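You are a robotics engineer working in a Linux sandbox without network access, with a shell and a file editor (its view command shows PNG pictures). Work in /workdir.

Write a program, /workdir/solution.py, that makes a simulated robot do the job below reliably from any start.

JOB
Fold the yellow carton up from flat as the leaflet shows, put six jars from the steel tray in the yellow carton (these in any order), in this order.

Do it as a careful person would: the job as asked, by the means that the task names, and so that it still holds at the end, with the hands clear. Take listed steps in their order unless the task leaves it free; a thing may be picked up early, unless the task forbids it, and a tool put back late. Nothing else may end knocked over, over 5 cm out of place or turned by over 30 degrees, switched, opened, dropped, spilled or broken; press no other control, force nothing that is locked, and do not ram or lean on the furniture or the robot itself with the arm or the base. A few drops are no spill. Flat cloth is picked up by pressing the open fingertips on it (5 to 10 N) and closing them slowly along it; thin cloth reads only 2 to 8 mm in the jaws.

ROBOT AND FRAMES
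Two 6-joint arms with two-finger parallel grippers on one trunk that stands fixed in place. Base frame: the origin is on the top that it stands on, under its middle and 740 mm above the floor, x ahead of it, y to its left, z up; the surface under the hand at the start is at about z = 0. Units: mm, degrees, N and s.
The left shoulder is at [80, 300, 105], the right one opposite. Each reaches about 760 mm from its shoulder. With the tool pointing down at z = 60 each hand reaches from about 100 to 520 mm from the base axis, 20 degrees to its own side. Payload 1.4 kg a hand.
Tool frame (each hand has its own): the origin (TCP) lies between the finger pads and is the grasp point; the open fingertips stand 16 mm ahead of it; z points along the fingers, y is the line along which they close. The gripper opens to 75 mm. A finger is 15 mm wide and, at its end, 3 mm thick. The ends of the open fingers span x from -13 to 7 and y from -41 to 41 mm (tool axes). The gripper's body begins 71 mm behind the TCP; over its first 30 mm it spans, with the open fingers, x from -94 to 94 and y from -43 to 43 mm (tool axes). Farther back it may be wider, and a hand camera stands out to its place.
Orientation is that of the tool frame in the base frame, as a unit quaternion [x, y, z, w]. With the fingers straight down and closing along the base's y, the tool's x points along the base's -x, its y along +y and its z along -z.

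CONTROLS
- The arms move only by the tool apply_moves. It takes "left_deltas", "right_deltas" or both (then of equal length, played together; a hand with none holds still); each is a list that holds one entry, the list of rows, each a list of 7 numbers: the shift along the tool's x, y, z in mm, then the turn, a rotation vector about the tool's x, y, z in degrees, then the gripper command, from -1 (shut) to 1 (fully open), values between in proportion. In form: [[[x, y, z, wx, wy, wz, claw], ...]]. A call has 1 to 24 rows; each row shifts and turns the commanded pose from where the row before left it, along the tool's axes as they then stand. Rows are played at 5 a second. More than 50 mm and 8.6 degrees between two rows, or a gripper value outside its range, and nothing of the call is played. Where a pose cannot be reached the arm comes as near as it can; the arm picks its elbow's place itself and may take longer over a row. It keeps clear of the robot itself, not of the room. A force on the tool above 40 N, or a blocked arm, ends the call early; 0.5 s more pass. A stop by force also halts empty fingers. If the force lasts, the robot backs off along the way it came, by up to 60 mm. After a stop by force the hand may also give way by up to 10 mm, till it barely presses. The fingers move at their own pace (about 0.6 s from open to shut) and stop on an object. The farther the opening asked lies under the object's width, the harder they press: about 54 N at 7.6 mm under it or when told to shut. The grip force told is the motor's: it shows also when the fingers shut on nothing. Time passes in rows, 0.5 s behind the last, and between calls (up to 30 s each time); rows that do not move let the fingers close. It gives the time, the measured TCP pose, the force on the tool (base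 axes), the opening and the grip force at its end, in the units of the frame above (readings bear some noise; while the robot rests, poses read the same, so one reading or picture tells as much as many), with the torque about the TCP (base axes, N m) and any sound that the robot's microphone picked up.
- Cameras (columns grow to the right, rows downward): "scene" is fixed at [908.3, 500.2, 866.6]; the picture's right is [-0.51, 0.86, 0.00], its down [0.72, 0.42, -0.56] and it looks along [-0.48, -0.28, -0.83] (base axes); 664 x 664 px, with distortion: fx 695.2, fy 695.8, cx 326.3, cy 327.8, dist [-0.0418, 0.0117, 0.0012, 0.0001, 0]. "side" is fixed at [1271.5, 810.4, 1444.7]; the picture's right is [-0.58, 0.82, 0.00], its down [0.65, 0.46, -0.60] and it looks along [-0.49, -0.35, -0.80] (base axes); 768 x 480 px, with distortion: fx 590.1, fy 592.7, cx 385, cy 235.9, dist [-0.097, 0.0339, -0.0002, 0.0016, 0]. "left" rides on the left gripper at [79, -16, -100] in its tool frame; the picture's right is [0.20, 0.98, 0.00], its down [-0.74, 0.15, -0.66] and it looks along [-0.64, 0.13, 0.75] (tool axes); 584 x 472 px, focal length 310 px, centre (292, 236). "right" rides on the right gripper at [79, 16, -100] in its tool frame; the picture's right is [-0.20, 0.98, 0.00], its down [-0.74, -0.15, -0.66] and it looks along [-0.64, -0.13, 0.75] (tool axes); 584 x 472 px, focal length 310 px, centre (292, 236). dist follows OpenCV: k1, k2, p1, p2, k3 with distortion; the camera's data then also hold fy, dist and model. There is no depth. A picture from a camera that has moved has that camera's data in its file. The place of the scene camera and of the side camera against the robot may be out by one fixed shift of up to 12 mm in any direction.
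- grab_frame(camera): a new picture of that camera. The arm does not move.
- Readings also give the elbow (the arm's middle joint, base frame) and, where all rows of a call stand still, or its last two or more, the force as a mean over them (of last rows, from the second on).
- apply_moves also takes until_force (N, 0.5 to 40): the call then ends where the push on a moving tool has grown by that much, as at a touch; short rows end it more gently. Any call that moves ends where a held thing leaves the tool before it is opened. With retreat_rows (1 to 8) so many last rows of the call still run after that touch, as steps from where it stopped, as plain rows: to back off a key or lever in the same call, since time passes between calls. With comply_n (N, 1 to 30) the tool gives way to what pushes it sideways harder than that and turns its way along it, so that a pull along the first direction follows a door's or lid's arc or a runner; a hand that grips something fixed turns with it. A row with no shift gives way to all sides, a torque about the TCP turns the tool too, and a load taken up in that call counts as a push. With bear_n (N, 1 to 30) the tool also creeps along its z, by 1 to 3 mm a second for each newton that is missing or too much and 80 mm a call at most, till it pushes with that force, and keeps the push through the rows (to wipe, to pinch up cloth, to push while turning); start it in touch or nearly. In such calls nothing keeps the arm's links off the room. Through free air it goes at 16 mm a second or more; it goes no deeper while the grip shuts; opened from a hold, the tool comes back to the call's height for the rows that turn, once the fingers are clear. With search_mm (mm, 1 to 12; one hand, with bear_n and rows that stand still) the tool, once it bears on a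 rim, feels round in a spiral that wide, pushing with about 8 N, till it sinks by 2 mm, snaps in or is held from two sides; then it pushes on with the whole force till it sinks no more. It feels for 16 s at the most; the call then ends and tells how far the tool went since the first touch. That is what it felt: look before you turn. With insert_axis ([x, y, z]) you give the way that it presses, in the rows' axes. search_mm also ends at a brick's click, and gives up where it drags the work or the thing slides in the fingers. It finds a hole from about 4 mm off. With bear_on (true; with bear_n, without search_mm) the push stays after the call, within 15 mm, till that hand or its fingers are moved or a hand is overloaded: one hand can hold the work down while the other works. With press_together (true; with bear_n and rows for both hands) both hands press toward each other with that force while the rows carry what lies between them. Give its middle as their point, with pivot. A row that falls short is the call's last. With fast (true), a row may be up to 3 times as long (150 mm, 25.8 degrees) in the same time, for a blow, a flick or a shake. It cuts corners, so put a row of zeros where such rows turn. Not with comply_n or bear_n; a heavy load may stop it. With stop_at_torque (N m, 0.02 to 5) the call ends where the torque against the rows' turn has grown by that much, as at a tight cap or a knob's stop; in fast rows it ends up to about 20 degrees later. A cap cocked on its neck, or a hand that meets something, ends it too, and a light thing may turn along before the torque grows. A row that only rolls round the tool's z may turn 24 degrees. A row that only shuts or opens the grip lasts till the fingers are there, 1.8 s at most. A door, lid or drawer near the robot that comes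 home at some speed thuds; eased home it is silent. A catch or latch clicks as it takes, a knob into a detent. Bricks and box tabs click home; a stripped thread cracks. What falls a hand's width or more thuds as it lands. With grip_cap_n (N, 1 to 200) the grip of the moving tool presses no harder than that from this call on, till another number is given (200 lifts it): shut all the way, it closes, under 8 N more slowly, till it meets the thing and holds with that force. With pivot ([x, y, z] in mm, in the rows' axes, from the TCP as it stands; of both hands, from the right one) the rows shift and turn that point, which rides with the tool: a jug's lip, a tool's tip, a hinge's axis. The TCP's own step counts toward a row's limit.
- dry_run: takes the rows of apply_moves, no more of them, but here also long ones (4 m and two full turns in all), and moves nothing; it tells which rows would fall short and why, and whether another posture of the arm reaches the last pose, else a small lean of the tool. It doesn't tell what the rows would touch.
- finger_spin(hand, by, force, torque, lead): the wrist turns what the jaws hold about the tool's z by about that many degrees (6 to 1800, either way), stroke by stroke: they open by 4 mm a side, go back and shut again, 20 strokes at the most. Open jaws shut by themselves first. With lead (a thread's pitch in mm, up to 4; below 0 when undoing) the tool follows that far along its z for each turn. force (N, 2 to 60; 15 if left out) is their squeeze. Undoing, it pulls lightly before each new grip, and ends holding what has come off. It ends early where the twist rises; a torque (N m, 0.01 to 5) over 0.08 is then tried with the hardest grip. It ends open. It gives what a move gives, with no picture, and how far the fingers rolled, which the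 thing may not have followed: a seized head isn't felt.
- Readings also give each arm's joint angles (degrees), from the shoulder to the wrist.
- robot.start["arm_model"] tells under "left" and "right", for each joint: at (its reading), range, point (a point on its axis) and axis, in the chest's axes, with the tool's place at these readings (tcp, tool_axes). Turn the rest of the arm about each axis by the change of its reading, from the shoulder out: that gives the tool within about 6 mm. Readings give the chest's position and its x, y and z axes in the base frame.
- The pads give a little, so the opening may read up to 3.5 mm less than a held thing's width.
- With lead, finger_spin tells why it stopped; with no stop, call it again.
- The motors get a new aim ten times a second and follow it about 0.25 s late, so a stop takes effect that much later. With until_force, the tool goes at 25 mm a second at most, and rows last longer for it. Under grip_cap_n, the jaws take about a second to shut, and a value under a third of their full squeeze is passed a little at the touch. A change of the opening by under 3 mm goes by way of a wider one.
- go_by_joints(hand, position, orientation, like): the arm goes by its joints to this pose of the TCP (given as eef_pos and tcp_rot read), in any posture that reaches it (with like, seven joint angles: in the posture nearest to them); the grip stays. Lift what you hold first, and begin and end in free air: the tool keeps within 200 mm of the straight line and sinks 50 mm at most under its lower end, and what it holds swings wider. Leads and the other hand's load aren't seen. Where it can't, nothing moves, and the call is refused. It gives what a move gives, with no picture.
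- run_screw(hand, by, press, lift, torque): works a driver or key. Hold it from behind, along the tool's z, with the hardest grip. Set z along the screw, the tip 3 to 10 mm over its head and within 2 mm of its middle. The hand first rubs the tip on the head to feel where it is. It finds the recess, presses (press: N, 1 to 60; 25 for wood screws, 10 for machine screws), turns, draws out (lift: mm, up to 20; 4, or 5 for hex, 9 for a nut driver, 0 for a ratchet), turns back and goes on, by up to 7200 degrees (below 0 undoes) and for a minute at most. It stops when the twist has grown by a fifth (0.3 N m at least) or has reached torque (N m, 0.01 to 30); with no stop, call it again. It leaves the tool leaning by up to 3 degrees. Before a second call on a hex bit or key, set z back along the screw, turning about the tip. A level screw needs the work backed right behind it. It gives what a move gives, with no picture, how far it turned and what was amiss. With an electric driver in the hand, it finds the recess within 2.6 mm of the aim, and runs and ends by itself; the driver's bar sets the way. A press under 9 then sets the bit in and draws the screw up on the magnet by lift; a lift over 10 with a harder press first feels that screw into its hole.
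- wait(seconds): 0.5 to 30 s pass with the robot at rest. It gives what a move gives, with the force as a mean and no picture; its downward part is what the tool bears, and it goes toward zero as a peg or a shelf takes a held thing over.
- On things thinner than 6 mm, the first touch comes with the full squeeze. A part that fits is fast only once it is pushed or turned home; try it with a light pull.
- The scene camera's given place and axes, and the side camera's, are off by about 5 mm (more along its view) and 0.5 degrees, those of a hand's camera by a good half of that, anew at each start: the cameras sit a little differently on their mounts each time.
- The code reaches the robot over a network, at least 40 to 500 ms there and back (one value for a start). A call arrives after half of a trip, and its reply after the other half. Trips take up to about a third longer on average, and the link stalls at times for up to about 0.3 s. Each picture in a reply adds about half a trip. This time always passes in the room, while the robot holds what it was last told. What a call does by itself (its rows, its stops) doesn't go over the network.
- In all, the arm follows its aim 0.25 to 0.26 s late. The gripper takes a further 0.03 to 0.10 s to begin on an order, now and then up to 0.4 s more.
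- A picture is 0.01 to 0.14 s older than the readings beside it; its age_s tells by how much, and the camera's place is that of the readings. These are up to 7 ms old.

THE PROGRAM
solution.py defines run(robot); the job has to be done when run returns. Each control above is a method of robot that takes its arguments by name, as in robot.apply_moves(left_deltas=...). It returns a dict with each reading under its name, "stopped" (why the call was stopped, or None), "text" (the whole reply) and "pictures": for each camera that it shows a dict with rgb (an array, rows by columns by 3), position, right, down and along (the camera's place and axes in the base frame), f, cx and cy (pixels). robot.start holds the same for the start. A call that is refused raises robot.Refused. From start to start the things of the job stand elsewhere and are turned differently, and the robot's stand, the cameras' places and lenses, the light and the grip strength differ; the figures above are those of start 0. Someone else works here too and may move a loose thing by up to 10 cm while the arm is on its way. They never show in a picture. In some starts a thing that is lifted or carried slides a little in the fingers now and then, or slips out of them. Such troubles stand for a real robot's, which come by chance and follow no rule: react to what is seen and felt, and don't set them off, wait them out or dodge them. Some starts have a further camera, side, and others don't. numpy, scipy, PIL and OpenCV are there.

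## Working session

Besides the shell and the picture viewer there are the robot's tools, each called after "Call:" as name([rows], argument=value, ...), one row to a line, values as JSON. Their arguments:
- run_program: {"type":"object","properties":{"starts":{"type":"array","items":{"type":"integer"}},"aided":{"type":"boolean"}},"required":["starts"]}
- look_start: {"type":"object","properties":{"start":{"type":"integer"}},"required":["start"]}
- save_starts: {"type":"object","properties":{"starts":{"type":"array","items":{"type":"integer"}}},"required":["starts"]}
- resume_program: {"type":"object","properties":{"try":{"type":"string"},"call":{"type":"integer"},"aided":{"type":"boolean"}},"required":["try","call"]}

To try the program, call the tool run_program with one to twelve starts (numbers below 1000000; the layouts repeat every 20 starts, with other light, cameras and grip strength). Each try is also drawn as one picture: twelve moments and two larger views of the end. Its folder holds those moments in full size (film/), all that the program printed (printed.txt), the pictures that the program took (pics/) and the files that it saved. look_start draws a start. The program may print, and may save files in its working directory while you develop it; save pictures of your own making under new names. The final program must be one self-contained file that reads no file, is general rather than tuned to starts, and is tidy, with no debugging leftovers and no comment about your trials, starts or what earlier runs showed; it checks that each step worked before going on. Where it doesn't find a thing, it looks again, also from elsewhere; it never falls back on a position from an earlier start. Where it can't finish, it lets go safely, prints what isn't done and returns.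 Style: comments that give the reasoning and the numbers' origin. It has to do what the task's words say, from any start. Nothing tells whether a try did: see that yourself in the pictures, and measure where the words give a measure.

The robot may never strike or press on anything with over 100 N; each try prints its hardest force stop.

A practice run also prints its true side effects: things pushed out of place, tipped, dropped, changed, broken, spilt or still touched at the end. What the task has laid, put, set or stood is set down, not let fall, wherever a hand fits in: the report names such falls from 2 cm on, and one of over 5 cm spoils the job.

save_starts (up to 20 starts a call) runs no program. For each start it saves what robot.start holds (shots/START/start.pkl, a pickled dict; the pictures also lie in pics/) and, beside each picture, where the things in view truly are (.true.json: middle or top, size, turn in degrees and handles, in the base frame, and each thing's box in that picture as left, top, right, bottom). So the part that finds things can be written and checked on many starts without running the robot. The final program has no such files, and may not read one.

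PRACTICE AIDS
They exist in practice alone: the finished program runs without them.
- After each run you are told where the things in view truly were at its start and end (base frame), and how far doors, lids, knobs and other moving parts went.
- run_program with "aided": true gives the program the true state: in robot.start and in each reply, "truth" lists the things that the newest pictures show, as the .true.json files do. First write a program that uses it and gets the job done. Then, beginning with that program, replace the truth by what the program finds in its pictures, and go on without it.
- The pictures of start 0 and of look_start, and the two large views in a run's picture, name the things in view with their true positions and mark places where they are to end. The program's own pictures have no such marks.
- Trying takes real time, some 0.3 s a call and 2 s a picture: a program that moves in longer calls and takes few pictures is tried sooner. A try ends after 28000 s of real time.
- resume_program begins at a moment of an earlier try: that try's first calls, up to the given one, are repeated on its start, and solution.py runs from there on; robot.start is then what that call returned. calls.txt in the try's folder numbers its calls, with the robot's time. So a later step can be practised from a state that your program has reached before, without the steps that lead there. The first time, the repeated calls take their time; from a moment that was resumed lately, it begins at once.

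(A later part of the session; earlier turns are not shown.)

View /workdir/v/a.png

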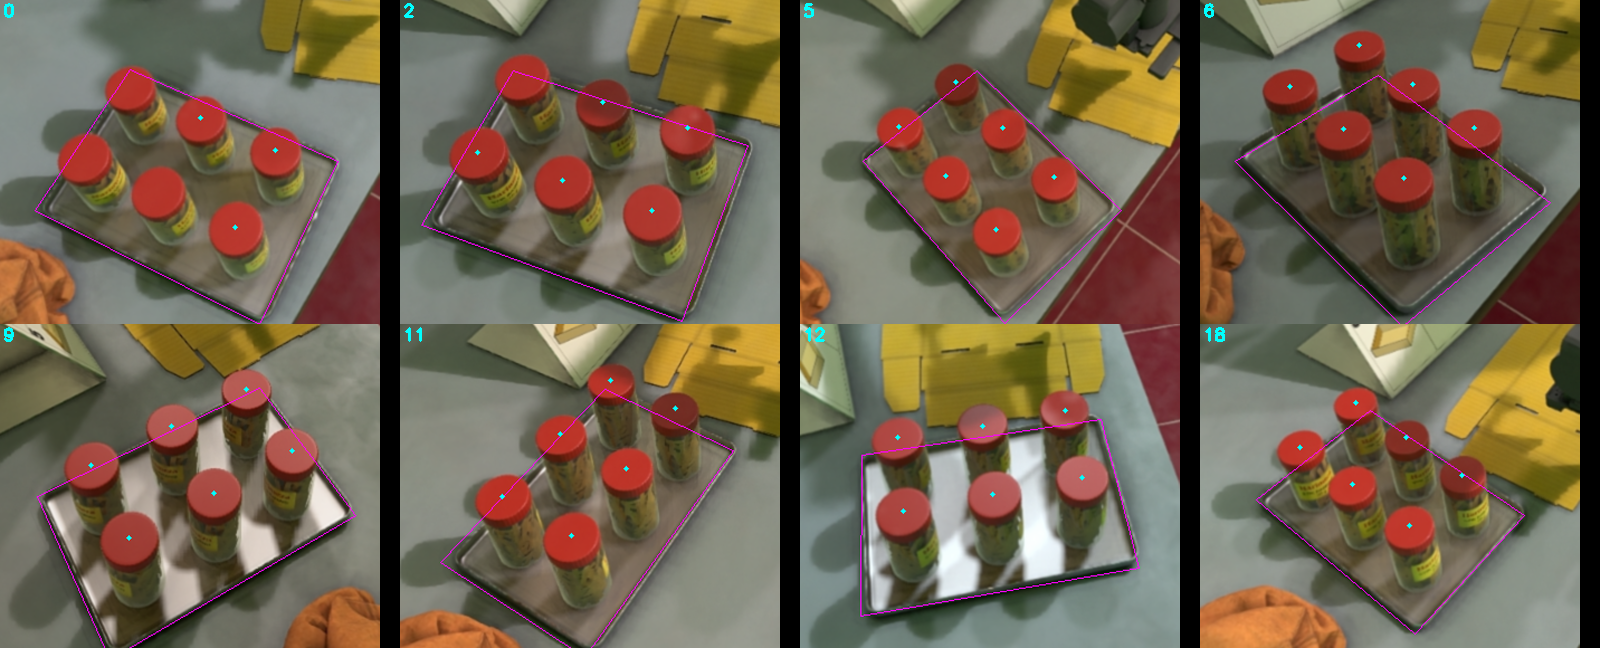

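```bash
cd /workdir; wc -l src/*.py dev/*.py; cat src/a_kin.py src/b_arm.py
```

```text
  132 src/a_kin.py
  132 src/b_arm.py
   96 src/c_box.py
  102 src/d_plan.py
  361 src/e_see.py
  256 src/g_ops.py
  127 src/h_end.py
   24 dev/cal1.py
   65 dev/cal2.py
   36 dev/cal3.py
   15 dev/e.py
   63 dev/hook.py
   23 dev/k.py
    8 dev/kp.py
  139 dev/lib0.py
   21 dev/mock.py
   21 dev/mont.py
   55 dev/p.py
   23 dev/r.py
   31 dev/t1.py
   17 dev/t2.py
   21 dev/t3.py
   16 dev/t4.py
   12 dev/t5.py
   19 dev/top.py
 1815 total
import itertools
import re

import cv2
import numpy as np
from scipy import ndimage, optimize, sparse
from scipy.sparse import csgraph
from scipy.spatial.transform import Rotation

X, Y, Z = np.eye(3)


class Trouble(Exception):
    """A step could not be done; the message says which."""


# ---------------------------------------------------------------- geometry

def sin(deg):
    return np.sin(np.radians(deg))


def cos(deg):
    return np.cos(np.radians(deg))


def angle(y, x):
    return np.degrees(np.arctan2(y, x))


def wrap(deg):
    return (deg + 180) % 360 - 180


def norm(v):
    return np.linalg.norm(v, axis=-1)


def unit(v):
    v = np.asarray(v, float)
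    return v / norm(v)[..., None]


def rot(axis, deg):
    """Rotation matrices about one axis, for one angle or an array of them."""
    x, y, z = unit(axis)
    k = np.array([[0, -z, y], [z, 0, -x], [-y, x, 0]])
    a = np.radians(np.asarray(deg, float))[..., None, None]
    return np.eye(3) + np.sin(a) * k + (1 - np.cos(a)) * (k @ k)


def rotvec(R):
    return np.degrees(Rotation.from_matrix(R).as_rotvec())


def from_rotvec(w):
    return Rotation.from_rotvec(np.radians(w)).as_matrix()


def tool(z, y):
    """The tool's axes for fingers that point along z and close along y."""
    z = unit(z)
    y = unit(y - z * np.dot(y, z))
    return np.column_stack([np.cross(y, z), y, z])


def span(a, b, step):
    """Even steps from a (left out) to b, none longer than step."""
    return np.linspace(a, b, max(1, int(np.ceil(abs(b - a) / step))) + 1)[1:]


# ---------------------------------------------------------------- kinematics
# Lengths and ranges of the left arm, as robot.start["arm_model"] gives them.
# Its third joint never moves and is left out here.

BASE = np.array([60., 300, 0])
UPPER_ARM, FOREARM, ELBOW_BEND = 264, np.hypot(245, 60), angle(60, 245)
WRIST_TO_TCP = np.array([44, 0, 166.3])
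Q_MIN = np.array([-148, -88, ELBOW_BEND + 12, -88, 2, -118.])  # elbow kept off the stretched pose
Q_MAX = np.array([173, 118, 175, 88, 178, 118.])
DOWN = np.diag([-1., 1, -1])
TIP = 16  # the fingertips stand this far ahead of the TCP
STIFFNESS = np.array([80, 80, 80, 20, 10, 10.])  # N m/rad, from the arm's give under a known force


def chain(q):
    """TCP place and axes, and each joint's point and axis."""
    r1 = rot(Z, -q[0])
    shoulder = BASE + r1 @ [20, 0, 105]
    elbow = shoulder + r1 @ rot(Y, q[1]) @ [0, 0, UPPER_ARM]
    fore = elbow + r1 @ rot(Y, q[1] + q[2] - 90) @ [245, 0, 60]
    r4 = r1 @ rot(Y, q[1] + q[2] + q[3] - 180)
    wrist = fore + r4 @ [0, 0, -74]
    r5 = r4 @ rot(X, q[4] - 90)
    R = r5 @ rot(Z, q[5]) @ DOWN
    points = np.array([BASE, shoulder, elbow, fore, wrist, wrist])
    axes = np.array([-Z, r1[:, 1], r1[:, 1], r1[:, 1], r4[:, 0], r5[:, 2]])
    return wrist + R @ WRIST_TO_TCP, R, points, axes


def forward(q):
    return chain(q)[:2]


def inverse(p, R):
    """Joint angles (elbow up) for one pose or arrays of poses; NaN out of reach."""
    w = p - R @ WRIST_TO_TCP - BASE
    q1 = -angle(w[..., 1], w[..., 0])
    local = rot(Z, q1) @ R
    q5 = 90 + np.degrees(np.arcsin(np.clip(local[..., 1, 2], -1, 1)))
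    pitch = angle(local[..., 0, 2], local[..., 2, 2]) % 360
    r = np.hypot(w[..., 0], w[..., 1]) - 20 - 74 * sin(pitch)
    h = w[..., 2] - 105 - 74 * cos(pitch)
    c = (r * r + h * h - UPPER_ARM ** 2 - FOREARM ** 2) / (2 * UPPER_ARM * FOREARM)
    bend = np.degrees(np.arccos(np.where(abs(c) <= 1, c, np.nan)))
    q2 = angle(r, h) - angle(FOREARM * sin(bend), UPPER_ARM + FOREARM * cos(bend))
    q3 = bend + ELBOW_BEND
    roll = rot(X, 90 - q5) @ rot(Y, 180 - pitch) @ local @ DOWN
    return np.stack([q1, q2, q3, pitch - q2 - q3, q5, angle(roll[..., 1, 0], roll[..., 0, 0])], -1)


def margin(q):
    """Degrees left to the nearest joint limit."""
    return np.nan_to_num(np.minimum(q - Q_MIN, Q_MAX - q).min(-1), nan=-99)


def give(q, force, at):
    """How far the soft joints must be led on for the arm to press with that force there."""
    _, _, points, axes = chain(q)
    return np.degrees((np.cross((at - points) / 1000, force) * axes).sum(1) / STIFFNESS)


# ---------------------------------------------------------------- the arm

class Way:
    """A waypoint: TCP place and axes, opening, and the force to press with at the fingertips."""

    def __init__(self, p, R, gap=None, force=None):
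        self.p, self.R, self.gap, self.force = np.array(p, float), R, gap, force

    def but(self, shift=(0, 0, 0), back=0, gap=None, force=None):
        return Way(self.p + shift - back * self.R[:, 2], self.R, self.gap if gap is None else gap, force)


def at_tip(tip, R, gap, side=0, force=None):
    """The waypoint that puts one fingertip (side: its sign on the tool's y; 0: their middle) there."""
    return Way(tip - R @ [0, side * gap / 2, TIP], R, gap, force)


class Arm:
    """The left arm, moved in true coordinates: its readings corrected by the joints' zero errors."""

    def __init__(self, robot):
        self.robot = robot
        self.zero, self.shift = np.zeros(6), np.zeros(3)
        self.read(robot.start)
        self.aim_q, self.aim_gap = self.q, 75

    def read(self, reply):
        self.reply = reply
        self.q = inverse(np.array(reply["left_eef_pos"], float), Rotation.from_quat(reply["left_tcp_rot"]).as_matrix())
        self.gap = reply["left_finger_gap"]
        self.force = np.array(reply["left_contact_force"], float)

    def pose(self, q):
        p, R = forward(q + self.zero)
        return Way(p + self.shift, R)

    @property
    def now(self):
        return self.pose(self.q)

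    @property
    def aim(self):
        return self.pose(self.aim_q)

    def joints(self, p, R):
        return inverse(p - self.shift, R) - self.zero

    def room(self, ways):
        return margin(self.joints(np.array([w.p for w in ways]), np.array([w.R for w in ways]))).min()

    def eased(self, way):
        """The wrist cannot point down high up or far in: lean the fingers outward till it can."""
        axis = np.cross(way.p - BASE, Z)
        for lean in range(0, 70, 2):
            leaned = Way(way.p, rot(axis, lean) @ way.R, way.gap)
            if self.room([leaned]) > 1.5:
                return leaned
        return way

    def play(self, ways, insist=False, **options):
        """Goes through the waypoints, joint by joint between them. False if the robot stopped early.
        With insist it goes on where it only stopped because card slid in the jaws."""
        rows, q0, gap = [], self.aim_q, self.aim_gap
        for index, way in enumerate(ways):
            q = self.joints(way.p, way.R)
            if margin(q) < -3:
                raise Trouble("a pose is out of the arm's reach")
            if way.force is not None:
                q = q + give(q + self.zero, way.force, way.p + TIP * way.R[:, 2] - self.shift)
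            q = np.clip(q, Q_MIN + 0.4, Q_MAX - 0.4)
            gap = gap if way.gap is None else float(np.clip(way.gap, 0, 75))
            for n in itertools.count(1):
                qs = np.linspace(q0, q, n + 1)
                poses = [forward(x) for x in qs]
                steps = [np.r_[Ra.T @ (pb - pa), rotvec(Ra.T @ Rb)] for (pa, Ra), (pb, Rb) in zip(poses, poses[1:])]
                if all(norm(s[:3]) < 45 and norm(s[3:]) < 8.55 for s in steps):  # a row's limits
                    break
            rows += [([*map(float, s), gap / 37.5 - 1], x, gap, index) for s, x in zip(steps, qs[1:])]
            q0 = q
        for i in range(0, len(rows), 24):
            part = rows[i:i + 24]
            _, self.aim_q, self.aim_gap, _ = part[-1]
            self.read(self.robot.apply_moves(left_deltas=[[row[0] for row in part]], **options))
            text = self.reply["text"]
            if self.reply["stopped"] or "out of reach" in text:
                row = re.search(r"in row (\d+)", text)
                _, _, self.aim_gap, index = part[min(int(row[1]), len(part)) - 1 if row else -1]
                self.aim_q = self.q  # the robot has dropped the rest of the command
                return insist and "left the tool" in text and self.play(ways[index:], True, **options)
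        return True

    def line(self, a, b, step=25, turn=8):
        """Waypoints along the straight line from a to b."""
        w = rotvec(a.R.T @ b.R)
        n = int(max(1, np.ceil(norm(b.p - a.p) / step), np.ceil(norm(w) / turn)))
        return [Way(a.p + (b.p - a.p) * k / n, a.R @ from_rotvec(w * k / n), b.gap, b.force) for k in range(1, n + 1)]

    def route(self, goal, clear):
        """Waypoints to the goal, joint by joint, with the whole hand at least `clear` high on the way."""
        start = self.aim
        qs = np.linspace(self.aim_q, self.joints(goal.p, goal.R), 40)
        if np.isnan(qs).any():
            raise Trouble("a pose is out of the arm's reach")
        ways, last = [], start
        for q in qs[1:-1]:
            way = self.pose(q)
            free = min(norm((way.p - start.p)[:2]), norm((way.p - goal.p)[:2]))
            free += 0.5 * min(norm(rotvec(start.R.T @ way.R)), norm(rotvec(goal.R.T @ way.R)))
            low = min(lowest(start), lowest(goal))
            way.p[2] += max(0, min(clear, low + 2 * free) - lowest(way))
            way.gap = goal.gap
            ways.append(self.eased(way))
        kept = []
        for way, ahead in zip(ways, ways[1:] + [goal]):
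            if norm(ahead.p - last.p) > 44 or norm(rotvec(last.R.T @ ahead.R)) > 8.4:
                kept.append(way)
                last = way
        return kept + [goal]

    def wait(self, seconds):
        self.read(self.robot.wait(seconds=seconds))


# The corners of the open fingertips and of the gripper's body, in tool axes, as the task gives them.
HAND = np.array([[x, y, TIP] for x in (-13, 7) for y in (-41, 41)] +
                [[x, y, -71] for x in (-94, 94) for y in (-43, 43)], float)


def lowest(way):
    return way.p[2] + (HAND @ way.R[2]).min()
```

```bash
cd /workdir; cat src/c_box.py src/d_plan.py
```

```text
# ---------------------------------------------------------------- the carton
# Its frame: origin under the floor's middle, u along the long side, v across, z up.
# The blank's measures (mm) are read off pictures of it lying flat.

CARD = 3
HALF_U, HALF_V = 130.5, 91.5  # the floor, to its creases
WALL, EAR_ROOT, EAR = 52.9, 127.3, 87.3  # a long wall's height and half length; an ear's length
OUTER, TOP, INNER = 53.5, 7, 50.6  # an end: outer wall, the strip on top, inner wall without its tabs
SIDES = (1, -1)
# Each panel's outline: along its crease, and away from it.
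OUTLINES = {
    "wall": [(-EAR_ROOT, 0), (EAR_ROOT, 0), (EAR_ROOT, WALL), (-EAR_ROOT, WALL)],
    "ear": [(2.9, 0), (50.5, 0), (46.5, 63), (35.5, EAR), (2.9, EAR)],
    "outer": [(-92.7, 0), (92.7, 0), (92.7, OUTER), (-92.7, OUTER)],
    "top": [(-90, 0), (90, 0), (90, TOP), (-90, TOP)],
    "inner": [(-89, 0), (89, 0), (86.5, INNER), (-86.5, INNER)],
}
TAB = [(32, INNER), (65, INNER), (65, INNER + 3), (32, INNER + 3)]
CREASES = ([("wall", v) for v in SIDES] + [("ear", u, v) for u in SIDES for v in SIDES] +
           [(name, u) for u in SIDES for name in ("outer", "top", "inner")])


class Hinge:
    """A crease in the carton's frame: a point on it, its direction, and the way the unfolded flap
    points (out) and folds to (up)."""

    def __init__(self, point, along, out, up):
        self.point, self.along, self.out, self.up = np.array(point, float), along, out, up

    def flap(self, deg):
        """The flap's direction and its inner face's normal when folded by deg."""
        return self.out * cos(deg) + self.up * sin(deg), self.up * cos(deg) - self.out * sin(deg)

    def next(self, deg, length):
        """The parallel crease at the far side of the flap."""
        out, up = self.flap(deg)
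        return Hinge(self.point + length * out, self.along, out, up)

    def grip(self, deg, radius, place, sign, pitch, gap=0):
        """Fingers astride the flap, their tips `radius` from the crease and `place` along it.
        They may lean along the crease by pitch; sign tells which finger is inside."""
        out, up = self.flap(deg)
        R = tool(self.along * sin(pitch) - out * cos(pitch), sign * up)
        return at_tip(self.point + place * self.along + radius * out, R, gap)


class Carton:
    """Where the carton lies and how far each crease is folded."""

    def __init__(self, x, y, yaw, folds=None):
        self.place = np.array([x, y, yaw], float)
        self.folds = dict(folds or dict.fromkeys(CREASES, 0.))

    def moved(self, place=None, folds=()):
        return Carton(*(self.place if place is None else place), {**self.folds, **dict(folds)})

    def world(self, points):
        return np.asarray(points, float) @ rot(Z, self.place[2]).T + [*self.place[:2], 0]

    def ways(self, ways):
        """Waypoints in the carton's frame, turned into the base frame."""
        R = rot(Z, self.place[2])
        return [Way(self.world(w.p), R @ w.R, w.gap, None if w.force is None else R @ w.force) for w in ways]

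    def hinge(self, crease):
        name, side = crease[:2]
        if name == "wall":
            return Hinge([0, side * HALF_V, CARD / 2], X, side * Y, Z)
        if name == "ear":
            wall = ("wall", crease[2])
            hinge = self.hinge(wall)
            out, up = hinge.flap(self.folds[wall])
            return Hinge(hinge.point + side * EAR_ROOT * X, out, side * X, up)
        if name == "outer":
            return Hinge([side * HALF_U, 0, CARD / 2], Y, side * X, Z)
        below, length = (("outer", side), OUTER) if name == "top" else (("top", side), TOP)
        return self.hinge(below).next(self.folds[below], length)

    def panels(self):
        """Each panel's corners, in the middle of the card, and its inner face's normal."""
        floor = [[u * HALF_U, v * HALF_V, CARD / 2] for u, v in ((1, 1), (-1, 1), (-1, -1), (1, -1))]
        panels = {("floor",): (np.array(floor), Z)}
        for crease in CREASES:
            hinge = self.hinge(crease)
            out, up = hinge.flap(self.folds[crease])
            panels[crease] = hinge.point + np.array(OUTLINES[crease[0]]) @ [hinge.along, out], up
            for v in SIDES * (crease[0] == "inner"):
                panels["tab", crease[1], v] = hinge.point + np.array(TAB) @ [v * hinge.along, out], up
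        return panels

    def rim(self, step=20):
        """Points along all the panels' edges."""
        return np.vstack([np.linspace(a, b, int(norm(b - a) / step) + 2)[1:]
                          for corners, _ in self.panels().values() for a, b in zip(corners, np.roll(corners, 1, 0))])


# ---------------------------------------------------------------- where the carton may go

TURRET = 52  # the arm's own foot and shoulder; only card that lies flat passes under them
PLACES = np.stack(np.meshgrid(np.arange(190, 481, 10.), np.arange(130, 331, 10.), np.arange(0, 360, 7.5),
                              indexing="ij"), -1)


class Table:
    """The table's left edge, and how far each spot on it is from the things that stand there."""

    CELL, CORNER, SHAPE = 4, np.array([-200, -300]), (325, 275)

    def __init__(self, edge, outlines):
        self.edge = edge
        free = np.ones(self.SHAPE, np.uint8)
        for outline in outlines:
            cv2.fillPoly(free, [np.round((outline[:, :2] - self.CORNER) / self.CELL).astype(np.int32)[:, ::-1]], 0)
        self.distance = (ndimage.distance_transform_edt(free) - ndimage.distance_transform_edt(1 - free)) * self.CELL

    def clearance(self, points):
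        cells = np.round((points[..., :2] - self.CORNER) / self.CELL).astype(int)
        cells = np.clip(cells, 0, np.array(self.SHAPE) - 1)
        return self.distance[cells[..., 0], cells[..., 1]]

    def room(self, rim, places):
        """How near (mm) the card's rim comes to anything, for the carton at each of these places."""
        room = np.empty(len(places))
        tall = rim[:, 2] > 6
        for i in range(0, len(places), 4000):
            points = placed(rim, places[i:i + 4000])
            turret = norm(points[..., :2] - BASE[:2]) - TURRET
            turret = np.where(tall, turret, np.maximum(turret, 8))  # flat card may pass, but rather not
            room[i:i + 4000] = np.minimum(self.clearance(points), turret).min(1)
        return np.minimum(room, self.edge - 40 - places[:, 1])  # its weight must stay well over the table


def placed(points, places):
    """Points of the carton's frame in the base frame, for each of several places."""
    return np.asarray(points, float) @ rot(Z, -places[:, 2]) + (places * [1, 1, 0])[:, None]


def reach(arm, ways, places):
    """The joints' margin over waypoints of the carton's frame, for each of several places."""
    p = placed([w.p for w in ways], places)
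    R = rot(Z, places[:, 2])[:, None] @ np.array([w.R for w in ways])
    q = arm.joints(p, R)
    crowded = np.minimum(norm(p[..., :2] - BASE[:2]) - 140, norm((p - R @ WRIST_TO_TCP - BASE)[..., :2]) - 90)
    room = np.minimum(margin(q), crowded / 5).min(1)
    return np.where((abs(np.diff(q[..., 5], axis=1)) > 120).any(1), -99, room)  # the roll cannot wrap round


def best_style(arm, job, styles, places):
    """job(*style) gives waypoints; the style that suits each place best, and the margin it leaves.
    A style's last entry is its pitch, of which less is better."""
    rooms = np.array([reach(arm, job(*style), places) for style in styles])
    best = (np.minimum(rooms, 8) - 0.06 * np.abs(np.array(styles)[:, -1:])).argmax(0)
    return best, rooms[best, np.arange(len(places))]


def plan_carry(arm, table, carton, grips, goal_cost):
    """The cheapest way to slide the carton to a good place, as legs of (grip, places).
    goal_cost(places) is infinite where the next step cannot be done."""
    places = PLACES.reshape(-1, 3)
    room = table.room(carton.rim(30), places)
    near = norm((places - carton.place)[:, :2]) + 1.5 * abs(wrap(places[:, 2] - carton.place[2]))
    keep = np.flatnonzero((room > 0) | ((near < 50) & (room > -25)))
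    places, room, near, n = places[keep], room[keep], near[keep], len(keep)
    index = np.full(PLACES.shape[:3], -1)
    index.flat[keep] = np.arange(n)
    toll = 1 + np.maximum(0, 30 - room) ** 2 / 100
    padded = np.pad(np.pad(index, ((1, 1), (1, 1), (0, 0)), constant_values=-1), ((0, 0), (0, 0), (1, 1)), "wrap")
    cells = np.array(np.unravel_index(keep, index.shape)) + 1
    held = [reach(arm, [grip, grip.but(back=25)], places) > 3 for grip in grips]
    source, links = n * (len(grips) + 1), []
    for k, ok in enumerate(held, 1):  # layer 0: let go; layer k: held by grip k
        here = np.flatnonzero(ok)
        for step in itertools.product((-1, 0, 1), repeat=3):
            there = padded[tuple(cells[:, here] + np.array(step)[:, None])]
            good = (there >= 0) & ok[there] & any(step)
            length = norm(np.array(step) * [10, 10, 15])
            links.append((k * n + here[good], k * n + there[good], length * toll[there[good]]))
        links += [(here, k * n + here, np.full(len(here), 400.)), (k * n + here, here, np.ones(len(here)))]
        first = np.flatnonzero(ok & (near < near.min() + 15))
        links.append((np.full(len(first), source), k * n + first, 3 * near[first] + 1))
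    a, b, cost = map(np.concatenate, zip(*links))
    graph = sparse.csr_matrix((cost, (a, b)), shape=(source + 1, source + 1))
    total, before = csgraph.dijkstra(graph, indices=source, return_predecessors=True)
    total = total[:n]
    open_ = np.flatnonzero(np.isfinite(total) & (room > 0))
    total[np.setdiff1d(np.arange(n), open_)] = np.inf
    total[open_] += goal_cost(places[open_]) + 30 * toll[open_]
    node = total.argmin()
    if not np.isfinite(total[node]):
        raise Trouble("there is no room to turn the carton")
    path = []
    while node != source:
        path.insert(0, node)
        node = before[node]
    return [(grips[k - 1], places[[node % n for node in nodes]])
            for k, nodes in itertools.groupby(path, lambda node: node // n) if k]
```

```bash
cd /workdir; cat src/g_ops.py src/h_end.py
```

```text
# ---------------------------------------------------------------- moves on the card
# All in the carton's frame. A style is (place along the crease, sign, pitch), as in Hinge.grip.

SLOPE = 38  # the fingers' slope when they take a flat flap; the wrist allows little less
OVERBEND = 146  # a crease keeps about 0.6 of its bend beyond 17 degrees; further, the hand meets the floor
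CLEAR = 75  # the hand passes over the standing walls at this height


def catch_ways(flap, length, depth, place, sign, pitch):
    """Takes a flat flap that overhangs the table: in from outside with one finger beneath it, then
    up and shut together, so that the edge stays where it first lay on that finger.
    flap(deg) gives the held panel's crease and fold when that panel slopes by deg."""
    hinge, fold = flap(SLOPE)
    out, up = hinge.flap(fold)
    held = hinge.grip(fold, length - depth, place, sign, pitch)

    def lifted(deg, gap):
        hinge, fold = flap(deg)
        edge = hinge.point + place * hinge.along + length * hinge.flap(fold)[0]
        return at_tip(edge - depth * out - up * CARD / 2, held.R, gap, -sign)

    def astride(deg):
        return CARD + depth * sin(SLOPE - deg) / cos(SLOPE - deg)

    under = lifted(0, min(75, astride(0) + 26)).but(-9 * Z)
    outside = under.but(flap(0)[0].out * (depth * cos(SLOPE) + 12))
    shut = [lifted(deg, astride(deg)) for deg in np.linspace(0, SLOPE - 8, 4)]
    return [outside, under, shut[0]] + shut + [held] * 2


def bend_ways(flap, start, end, radius, place, sign, pitch, step=8):
    return [hinge.grip(fold, radius, place, sign, pitch).but(2 * Z) for hinge, fold in map(flap, span(start, end, step))]


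WALL_DEPTH = 24
WALL_STYLES = list(itertools.product((-90, -45, 0, 45, 90), SIDES, range(-30, 31, 10)))


def wall_flap(hinge):
    return lambda deg: (hinge, deg)


def wall_job(flap):
    def job(*style):
        return catch_ways(flap, WALL, WALL_DEPTH, *style)[:2] + bend_ways(flap, 0, OVERBEND, WALL - WALL_DEPTH, *style, 37)
    return job


class Work:
    def __init__(self, arm, eyes):
        self.arm, self.eyes = arm, eyes

    @property
    def carton(self):
        return self.eyes.carton

    @property
    def table(self):
        return self.eyes.table

    def play(self, ways, **options):
        return self.arm.play(self.carton.ways(ways), **options)

    def approach(self, way, back=45):
        """Over the walls to a spot behind the waypoint, then straight in."""
        arm = self.arm
        way, = self.carton.ways([way])
        behind = way.but(back=back)
        above = arm.eased(behind.but(max(0, 62 - lowest(behind)) * Z))
        behind = arm.eased(behind)
        clear = max(CLEAR, self.carton.rim()[:, 2].max() + 20)
        arm.play(arm.route(above, clear) + arm.line(above, behind, 25) * bool(above.p[2] > behind.p[2] + 5) + arm.line(behind, way, 18) * bool(back))

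    def let_go(self, gap=30, back=45):
        arm = self.arm
        here = arm.aim.but(gap=gap)
        arm.play([here, here] + arm.line(here, arm.eased(here.but(back=back)), 25))

    # ------------------------------------------------------------ getting a flap to the table's edge

    def edge_cost(self, hinge, length, overhang, job, styles, swept, also=(), slack=60):
        """For places of the carton: a cost, and the best style, for taking this flap at the table's edge."""
        def rate(places):
            cost, chosen = np.full(len(places), np.inf), np.zeros(len(places), int)
            facing = (rot(Z, places[:, 2]) @ hinge.out)[:, 1]
            for place in sorted({style[0] for style in styles}):
                tip = hinge.point + place * hinge.along + length * hinge.out
                over = (placed([tip], places)[:, 0, 1] - self.table.edge - 12 * np.sqrt(1 - np.minimum(facing ** 2, 1)))
                over = over - overhang * facing
                near = np.flatnonzero((facing > 0.5) & (over > -6) & (over < slack))
                if not len(near):
                    continue
                some = [i for i, style in enumerate(styles) if style[0] == place]
                best, joints = best_style(self.arm, job, [styles[i] for i in some], places[near])
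                for other in also:
                    joints = np.minimum(joints, best_style(self.arm, *other, places[near])[1] + 4)
                room = self.table.room(swept, places[near])
                best = np.array(some)[best]
                price = (np.maximum(0, 9 - joints) ** 2 * 8 + np.maximum(0, 20 - room) ** 2 + abs(place) * 0.5 +
                         (over[near] - 8) ** 2 * np.where(over[near] < 8, 1, (20 / slack) ** 2) + 4 * abs(np.array(styles)[best, -1]))
                price[(joints < 1) | (room < 0)] = np.inf
                better = price < cost[near]
                cost[near[better]], chosen[near[better]] = price[better], best[better]
            return cost, chosen
        return rate

    def wall_rating(self, side):
        wall = ("wall", side)
        hinge = self.carton.hinge(wall)
        swept = np.vstack([self.carton.moved(folds={wall: deg}).rim(30) for deg in (15, 90, OVERBEND)])
        return self.edge_cost(hinge, WALL, 34, wall_job(wall_flap(hinge)), WALL_STYLES, swept)

    def push(self, rate):
        """One straight push with a fingertip on the flat blank's edge, toward a place that rates well."""
        arm, carton = self.arm, self.carton
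        grid = PLACES.reshape(-1, 3)
        grid = grid[abs(wrap(grid[:, 2] - carton.place[2])) < 75]
        price = rate(grid)[0]
        goals, price = grid[np.isfinite(price)], price[np.isfinite(price)]
        if not len(goals):
            raise Trouble("there is no room to bring a wall to the table's edge")
        edge = HALF_V + WALL
        spots = [([u, -v * edge, 0], v * Y) for v in SIDES for u in (-110, -70, -35, 0, 35, 70, 110)]
        spots += [([u * 180, -v * (edge - 6), 0], v * Y) for u in SIDES for v in SIDES]
        spots += [([u * (HALF_U + OUTER + TOP + INNER), v, 0], -u * X) for u in SIDES for v in (-75, 0, 75)]
        rim, options = carton.rim(30), []
        for spot, inward in spots:
            start, inward = carton.world(spot), rot(Z, carton.place[2]) @ inward
            if start[1] > self.table.edge - 15 or self.table.clearance(start - 15 * inward) < 12:
                continue
            for slant in (-30, -15, 0, 15, 30):
                heading = rot(Z, slant) @ inward
                track = pushed(carton.place, np.array(spot, float), heading)
                fingers = start + np.arange(len(track))[:, None] * PUSH_STEP * heading
                stop = (self.table.room(rim, track) < min(4, self.table.room(rim, track[:1])[0] - 3))
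                stop |= (norm(fingers - BASE) < 150) | (fingers[:, 1] > self.table.edge - 15)
                for k in range(2, np.append(stop, True).argmax()):
                    off = norm((goals - track[k])[:, :2]) + 3 * abs(wrap(goals[:, 2] - track[k, 2]))
                    options.append(((price + 15 * off).min() + 0.5 * k * PUSH_STEP + 2 * abs(slant),
                                    start, inward, fingers[k], track[k]))
        for _, start, inward, end, place in sorted(options, key=lambda option: option[0]):
            heading = unit(end - start)
            for sign in SIDES:
                R = tool(-Z - 0.3 * inward, sign * np.cross(inward, Z))
                if arm.room([at_tip(p, R, 0) for p in (start - 15 * inward, end)]) > 3:
                    break
            else:
                continue
            # The tip bears lightly on the table, so that it cannot ride up on the card.
            down, drag = -2 * Z, 2.5 * heading
            before = at_tip(start - 15 * inward, R, 0)
            above = arm.eased(before.but(35 * Z))
            last = at_tip(end - 3 * inward, R, 0, force=down + drag)
            arm.play(arm.route(above, CLEAR) + arm.line(above, before, 12) + [before.but(force=down)] +
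                     arm.line(before, before.but(12 * inward, force=down + drag), 6) +
                     arm.line(before.but(12 * inward), last, 12))
            short = np.clip((last.p - arm.now.p) @ heading, 0, 20)
            if short > 4:
                arm.play(arm.line(last, last.but(short * heading, force=down + drag), 6))
            here = arm.now.but(gap=0)
            arm.play([here.but(-3 * heading), here.but(8 * Z - 8 * heading), arm.eased(here.but(45 * Z - 8 * heading))])
            self.eyes.look(carton.moved(place))
            return
        raise Trouble("the blank's edge is out of reach")

    def carry(self, rate):
        """Slides the carton, held by a standing wall, along the first leg of the way to a place that rates well."""
        arm, carton = self.arm, self.carton
        grips = [carton.hinge(("wall", side)).grip(carton.folds["wall", side], WALL - 26, 0, sign, pitch)
                 for side in SIDES if carton.folds["wall", side] > 50 for sign in SIDES for pitch in (0,)]
        legs = plan_carry(arm, self.table, carton, grips, lambda places: rate(places)[0])
        grip, places = legs[0]
        places = np.vstack([carton.place, places[1:-1], places[-1]])
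        places[:, 2] = np.degrees(np.unwrap(np.radians(places[:, 2])))
        places[1:-1] = (places[:-2] + places[1:-1] + places[2:]) / 3
        self.approach(grip.but(gap=44), 35)
        self.play([grip] * 3)
        arm.play([carton.moved(place).ways([grip.but(3 * Z)])[0] for place in places])
        self.let_go()
        self.eyes.look(carton.moved(places[-1]))

    def bring(self, rate, move):
        """Moves the carton till it lies where the next step can be done; gives that step's style."""
        for attempt in range(7):
            cost, style = rate(self.carton.place[None])
            if cost[0] < 350 + 150 * attempt:
                return style[0]
            move(rate)
        raise Trouble("the carton could not be brought to the table's edge")

    # ------------------------------------------------------------ long walls and ears

    def raise_wall(self, side, move):
        wall = ("wall", side)
        style = WALL_STYLES[self.bring(self.wall_rating(side), move)]
        flap, radius = wall_flap(self.carton.hinge(wall)), WALL - WALL_DEPTH
        ways = catch_ways(flap, WALL, WALL_DEPTH, *style)
        self.approach(ways[0], 0)
        self.play(self.arm.line(ways[0], ways[1], 12) + ways[2:])
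        self.play(bend_ways(flap, SLOPE, OVERBEND, radius, *style))
        self.arm.wait(6)  # a crease that is held gives in further
        self.play(bend_ways(flap, OVERBEND, 86, radius, *style))
        self.let_go()
        self.eyes.look(self.carton.moved(folds={wall: 84}))

    def fold_ear(self, ear):
        arm, carton = self.arm, self.carton
        hinge, start = carton.hinge(ear), carton.folds[ear]
        for top in range(EAR_BEND, int(start) + 40, -10):
            job = ear_job(hinge, start, top, 8)
            best, room = best_style(arm, job, EAR_STYLES, carton.place[None])
            if room[0] > 0:
                break
        else:
            raise Trouble("an ear is out of reach")
        style, rest = EAR_STYLES[best[0]], 0.62 * (top - 17)
        ways = job(*style)
        self.approach(ways[0].but(gap=44), 35)
        self.play([ways[0]] * 2 + ways)
        arm.wait(1)
        self.play(ear_job(hinge, top, rest + 8, 8)(*style)[1:])
        self.let_go(24)
        self.eyes.look(carton.moved(folds={ear: rest}))


EAR_BEND = 160
EAR_STYLES = list(itertools.product(SIDES, (-15, 0, 15)))


def ear_job(hinge, start, end, step):
    """Swings an ear, pinched from above 55 mm from its crease and about 20 mm deep."""
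    def job(sign, pitch):
        ways = []
        for deg in np.r_[start, span(start, end, step)]:
            out, up = hinge.flap(deg)
            R = tool(out * sin(pitch) - hinge.along * cos(pitch), sign * up)
            ways.append(at_tip(hinge.point + 55 * out + 26 * hinge.along, R, 0))
        return ways
    return job


PUSH_STEP = 8
GYRATION = 135  # mean distance of the flat blank's friction from its middle


def pushed(place, spot, heading):
    """The places that the blank goes through while a finger that sticks to it pushes straight on."""
    track = [np.array(place, float)]
    for _ in range(26):
        lever = rot(Z, track[-1][2]) @ spot
        turn = np.cross(lever, heading * PUSH_STEP)[2] / (GYRATION ** 2 + lever @ lever)
        shift = heading * PUSH_STEP - turn * np.cross(Z, lever)
        track.append(track[-1] + [*shift[:2], np.degrees(turn)])
    return np.array(track)


INNER_DEPTH = 27
INNER_GRIP = INNER - INNER_DEPTH
END_LENGTH = OUTER + TOP + INNER
END_STYLES = list(itertools.product((0,), SIDES, range(-30, 31, 10)))
END = ("outer", "top", "inner")


def end_hinge(hinge, outer, top):
    """The inner wall's crease, for these folds of the two creases below it."""
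    return hinge.next(outer, OUTER).next(top, TOP)


def end_flap(carton, side):
    """How an end bends when its inner wall is turned. The loose carton takes up no sideways force,
    so all three creases carry the same moment. Each gives like a spring up to its former greatest
    bend; then the inner crease, the shortest, yields most."""
    hinge = carton.hinge(("outer", side))
    rest = np.array([carton.folds[name, side] for name in END])
    worked = np.minimum(np.maximum(rest, 0) / 0.6 + 13, 92)
    folds = np.array([2 * rest - worked, worked, worked + [0, 30, 70]])

    def flap(deg):
        outer, top = (np.interp(deg, folds.sum(1), folds[:, k]) for k in (0, 1))
        return end_hinge(hinge, outer, top), deg - outer - top
    return flap


END_DEPTH, LIFT = 68, 97


def lift_rating(self, side):
    hinge = self.carton.hinge(("outer", side))
    flap = wall_flap(hinge)

    def job(*style):
        return catch_ways(flap, END_LENGTH, END_DEPTH, *style)[:2] + bend_ways(flap, 0, LIFT, END_LENGTH - END_DEPTH, *style, 37)

    ears = [(ear_job(self.carton.hinge(ear), 0, EAR_BEND, 40), EAR_STYLES)
            for ear in (("ear", side, v) for v in SIDES) if self.carton.folds[ear] < 60]
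    return self.edge_cost(hinge, END_LENGTH, 80, job, END_STYLES, self.carton.rim(30), ears, 100)


def lift_end(self, side):
    style = END_STYLES[self.bring(lift_rating(self, side), self.carry)]
    flap, radius = wall_flap(self.carton.hinge(("outer", side))), END_LENGTH - END_DEPTH
    ways = catch_ways(flap, END_LENGTH, END_DEPTH, *style)
    self.approach(ways[0], 0)
    self.play(self.arm.line(ways[0], ways[1], 14) + ways[2:])
    self.play(bend_ways(flap, SLOPE, LIFT, radius, *style))
    self.arm.wait(4)
    self.play(bend_ways(flap, LIFT, 60, radius, *style))
    self.let_go(30, 85)
    self.eyes.look(self.carton.moved(folds={("outer", side): 52}))


def press_way(hinge, sign, pitch, roll, lean, gap, finger, down, inward, slide):
    """One fingertip (1: the one toward the carton's middle) bears on the inner wall, which is turned
    by roll against the upright outer wall."""
    top = np.clip(roll - 35, 0, 90)
    inner = end_hinge(hinge, 90, top)
    out, up = inner.flap(roll - top)
    R = hinge.grip(lean, 0, 0, sign, pitch).R
    return at_tip(inner.point + (INNER_GRIP + slide) * out - up * CARD / 2, R, gap, finger * sign, -down * Z - inward * hinge.out)


def glide(keys):
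    """Even steps between rows of numbers; each row begins with the number of steps that lead to it."""
    keys = np.array(keys, float)
    return [a[1:] + (b[1:] - a[1:]) * k / b[0] for a, b in zip(keys, keys[1:]) for k in range(1, int(b[0]) + 1)]


ROLL = 152


def roll_ways(carton, side, sign, pitch):
    hinge, flap = carton.hinge(("outer", side)), end_flap(carton, side)
    rest = sum(carton.folds[name, side] for name in END)
    start = max(68, rest)  # the wrist may not reach a flatter pose; the closing fingers right the flap
    inner, fold = flap(rest)
    R = hinge.grip(start, 0, 0, sign, pitch).R
    edge = inner.point + INNER * inner.flap(fold)[0]
    ways = [at_tip(edge - INNER_DEPTH * hinge.flap(start)[0], R, 0)] + bend_ways(flap, start - 8, ROLL, INNER_GRIP, 0, sign, pitch)
    # steps, share of the pitch, roll, lean, gap, finger, force down, force inward
    keys = [(0, 1, 62, ROLL, 3, -1, 0, 0, 0), (2, 1, 64, 142, 18, -1, 4, 1.5, 0), (4, 0.6, 72, 115, 36, -1, 8, 2, 0),
            (4, 0.3, 100, 108, 36, -1, 10, 2, 0), (4, 0.3, 100, 82, 36, -1, 9, 1.5, 0), (3, 0.3, 98, 82, 0, -1, 8, 1, 0),
            (6, 0.3, 96, 128, 0, 1, 6, 1, 0), (6, 0.3, 96, 128, 72, 1, 6, 1, 0), (4, 0.3, 108, 94, 72, 1, 7, 1, 0),
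            (4, 0.3, 128, 90, 38, 1, 8, 1, 2), (3, 0.3, 150, 90, 28, 1, 8, 0, 10), (3, 0.3, 158, 90, 28, 1, 7, 0, 19),
            (3, 0.3, 180, 90, 8, 1, 1, 0, 19)]
    rows = np.array(glide(keys))
    pressed = [press_way(hinge, sign, pitch * share, *key) for share, *key in rows]
    for way, gap in zip(pressed[1:], rows[:, 3]):
        way.gap = gap  # the fingers answer a row sooner than the arm
    return ways, pressed


def table_cost(self, spots, job, styles):
    """For places of the carton: a cost, and the best style, for a job that presses on these spots."""
    def rate(places):
        cost, chosen = np.full(len(places), np.inf), np.zeros(len(places), int)
        inside = self.table.edge - placed(spots, places)[..., 1].max(1)
        near = np.flatnonzero(inside > 0)
        if len(near):
            chosen[near], joints = best_style(self.arm, job, styles, places[near])
            price = np.maximum(0, 9 - joints) ** 2 * 8 + np.maximum(0, 20 - inside[near]) ** 2
            cost[near] = np.where(joints < 1, np.inf, price + 6 * abs(np.array(styles)[chosen[near], -1]))
        return cost, chosen
    return rate


def roll_end(self, side):
    def job(_, sign, pitch):
        pinched, pressed = roll_ways(self.carton, side, sign, pitch)
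        return [pinched[0].but(back=25)] + pinched[::-4] + pressed[::-6]

    style = END_STYLES[self.bring(table_cost(self, [[side * HALF_U, v, 0] for v in (-20, 20)], job, END_STYLES), self.carry)]
    log('style', style)
    pinched, pressed = roll_ways(self.carton, side, *style[1:])
    self.approach(pinched[0].but(gap=44), 30)
    self.play([pinched[0]] * 2 + pinched)
    c=[0,23,33,37,40,43,46]
    for i,j in zip(c,c[1:]):
        self.play(pressed[i:j], insist=True)
        if j in (43,): self.arm.robot.grab_frame(camera='scene')
    self.play([pressed[-1].but(gap=0, force=-1*Z)]*3)
    self.arm.robot.grab_frame(camera='scene')
    self.let_go(70, 50)
    self.eyes.look(self.carton.moved(folds={(name, side): 90 for name in END}))
```

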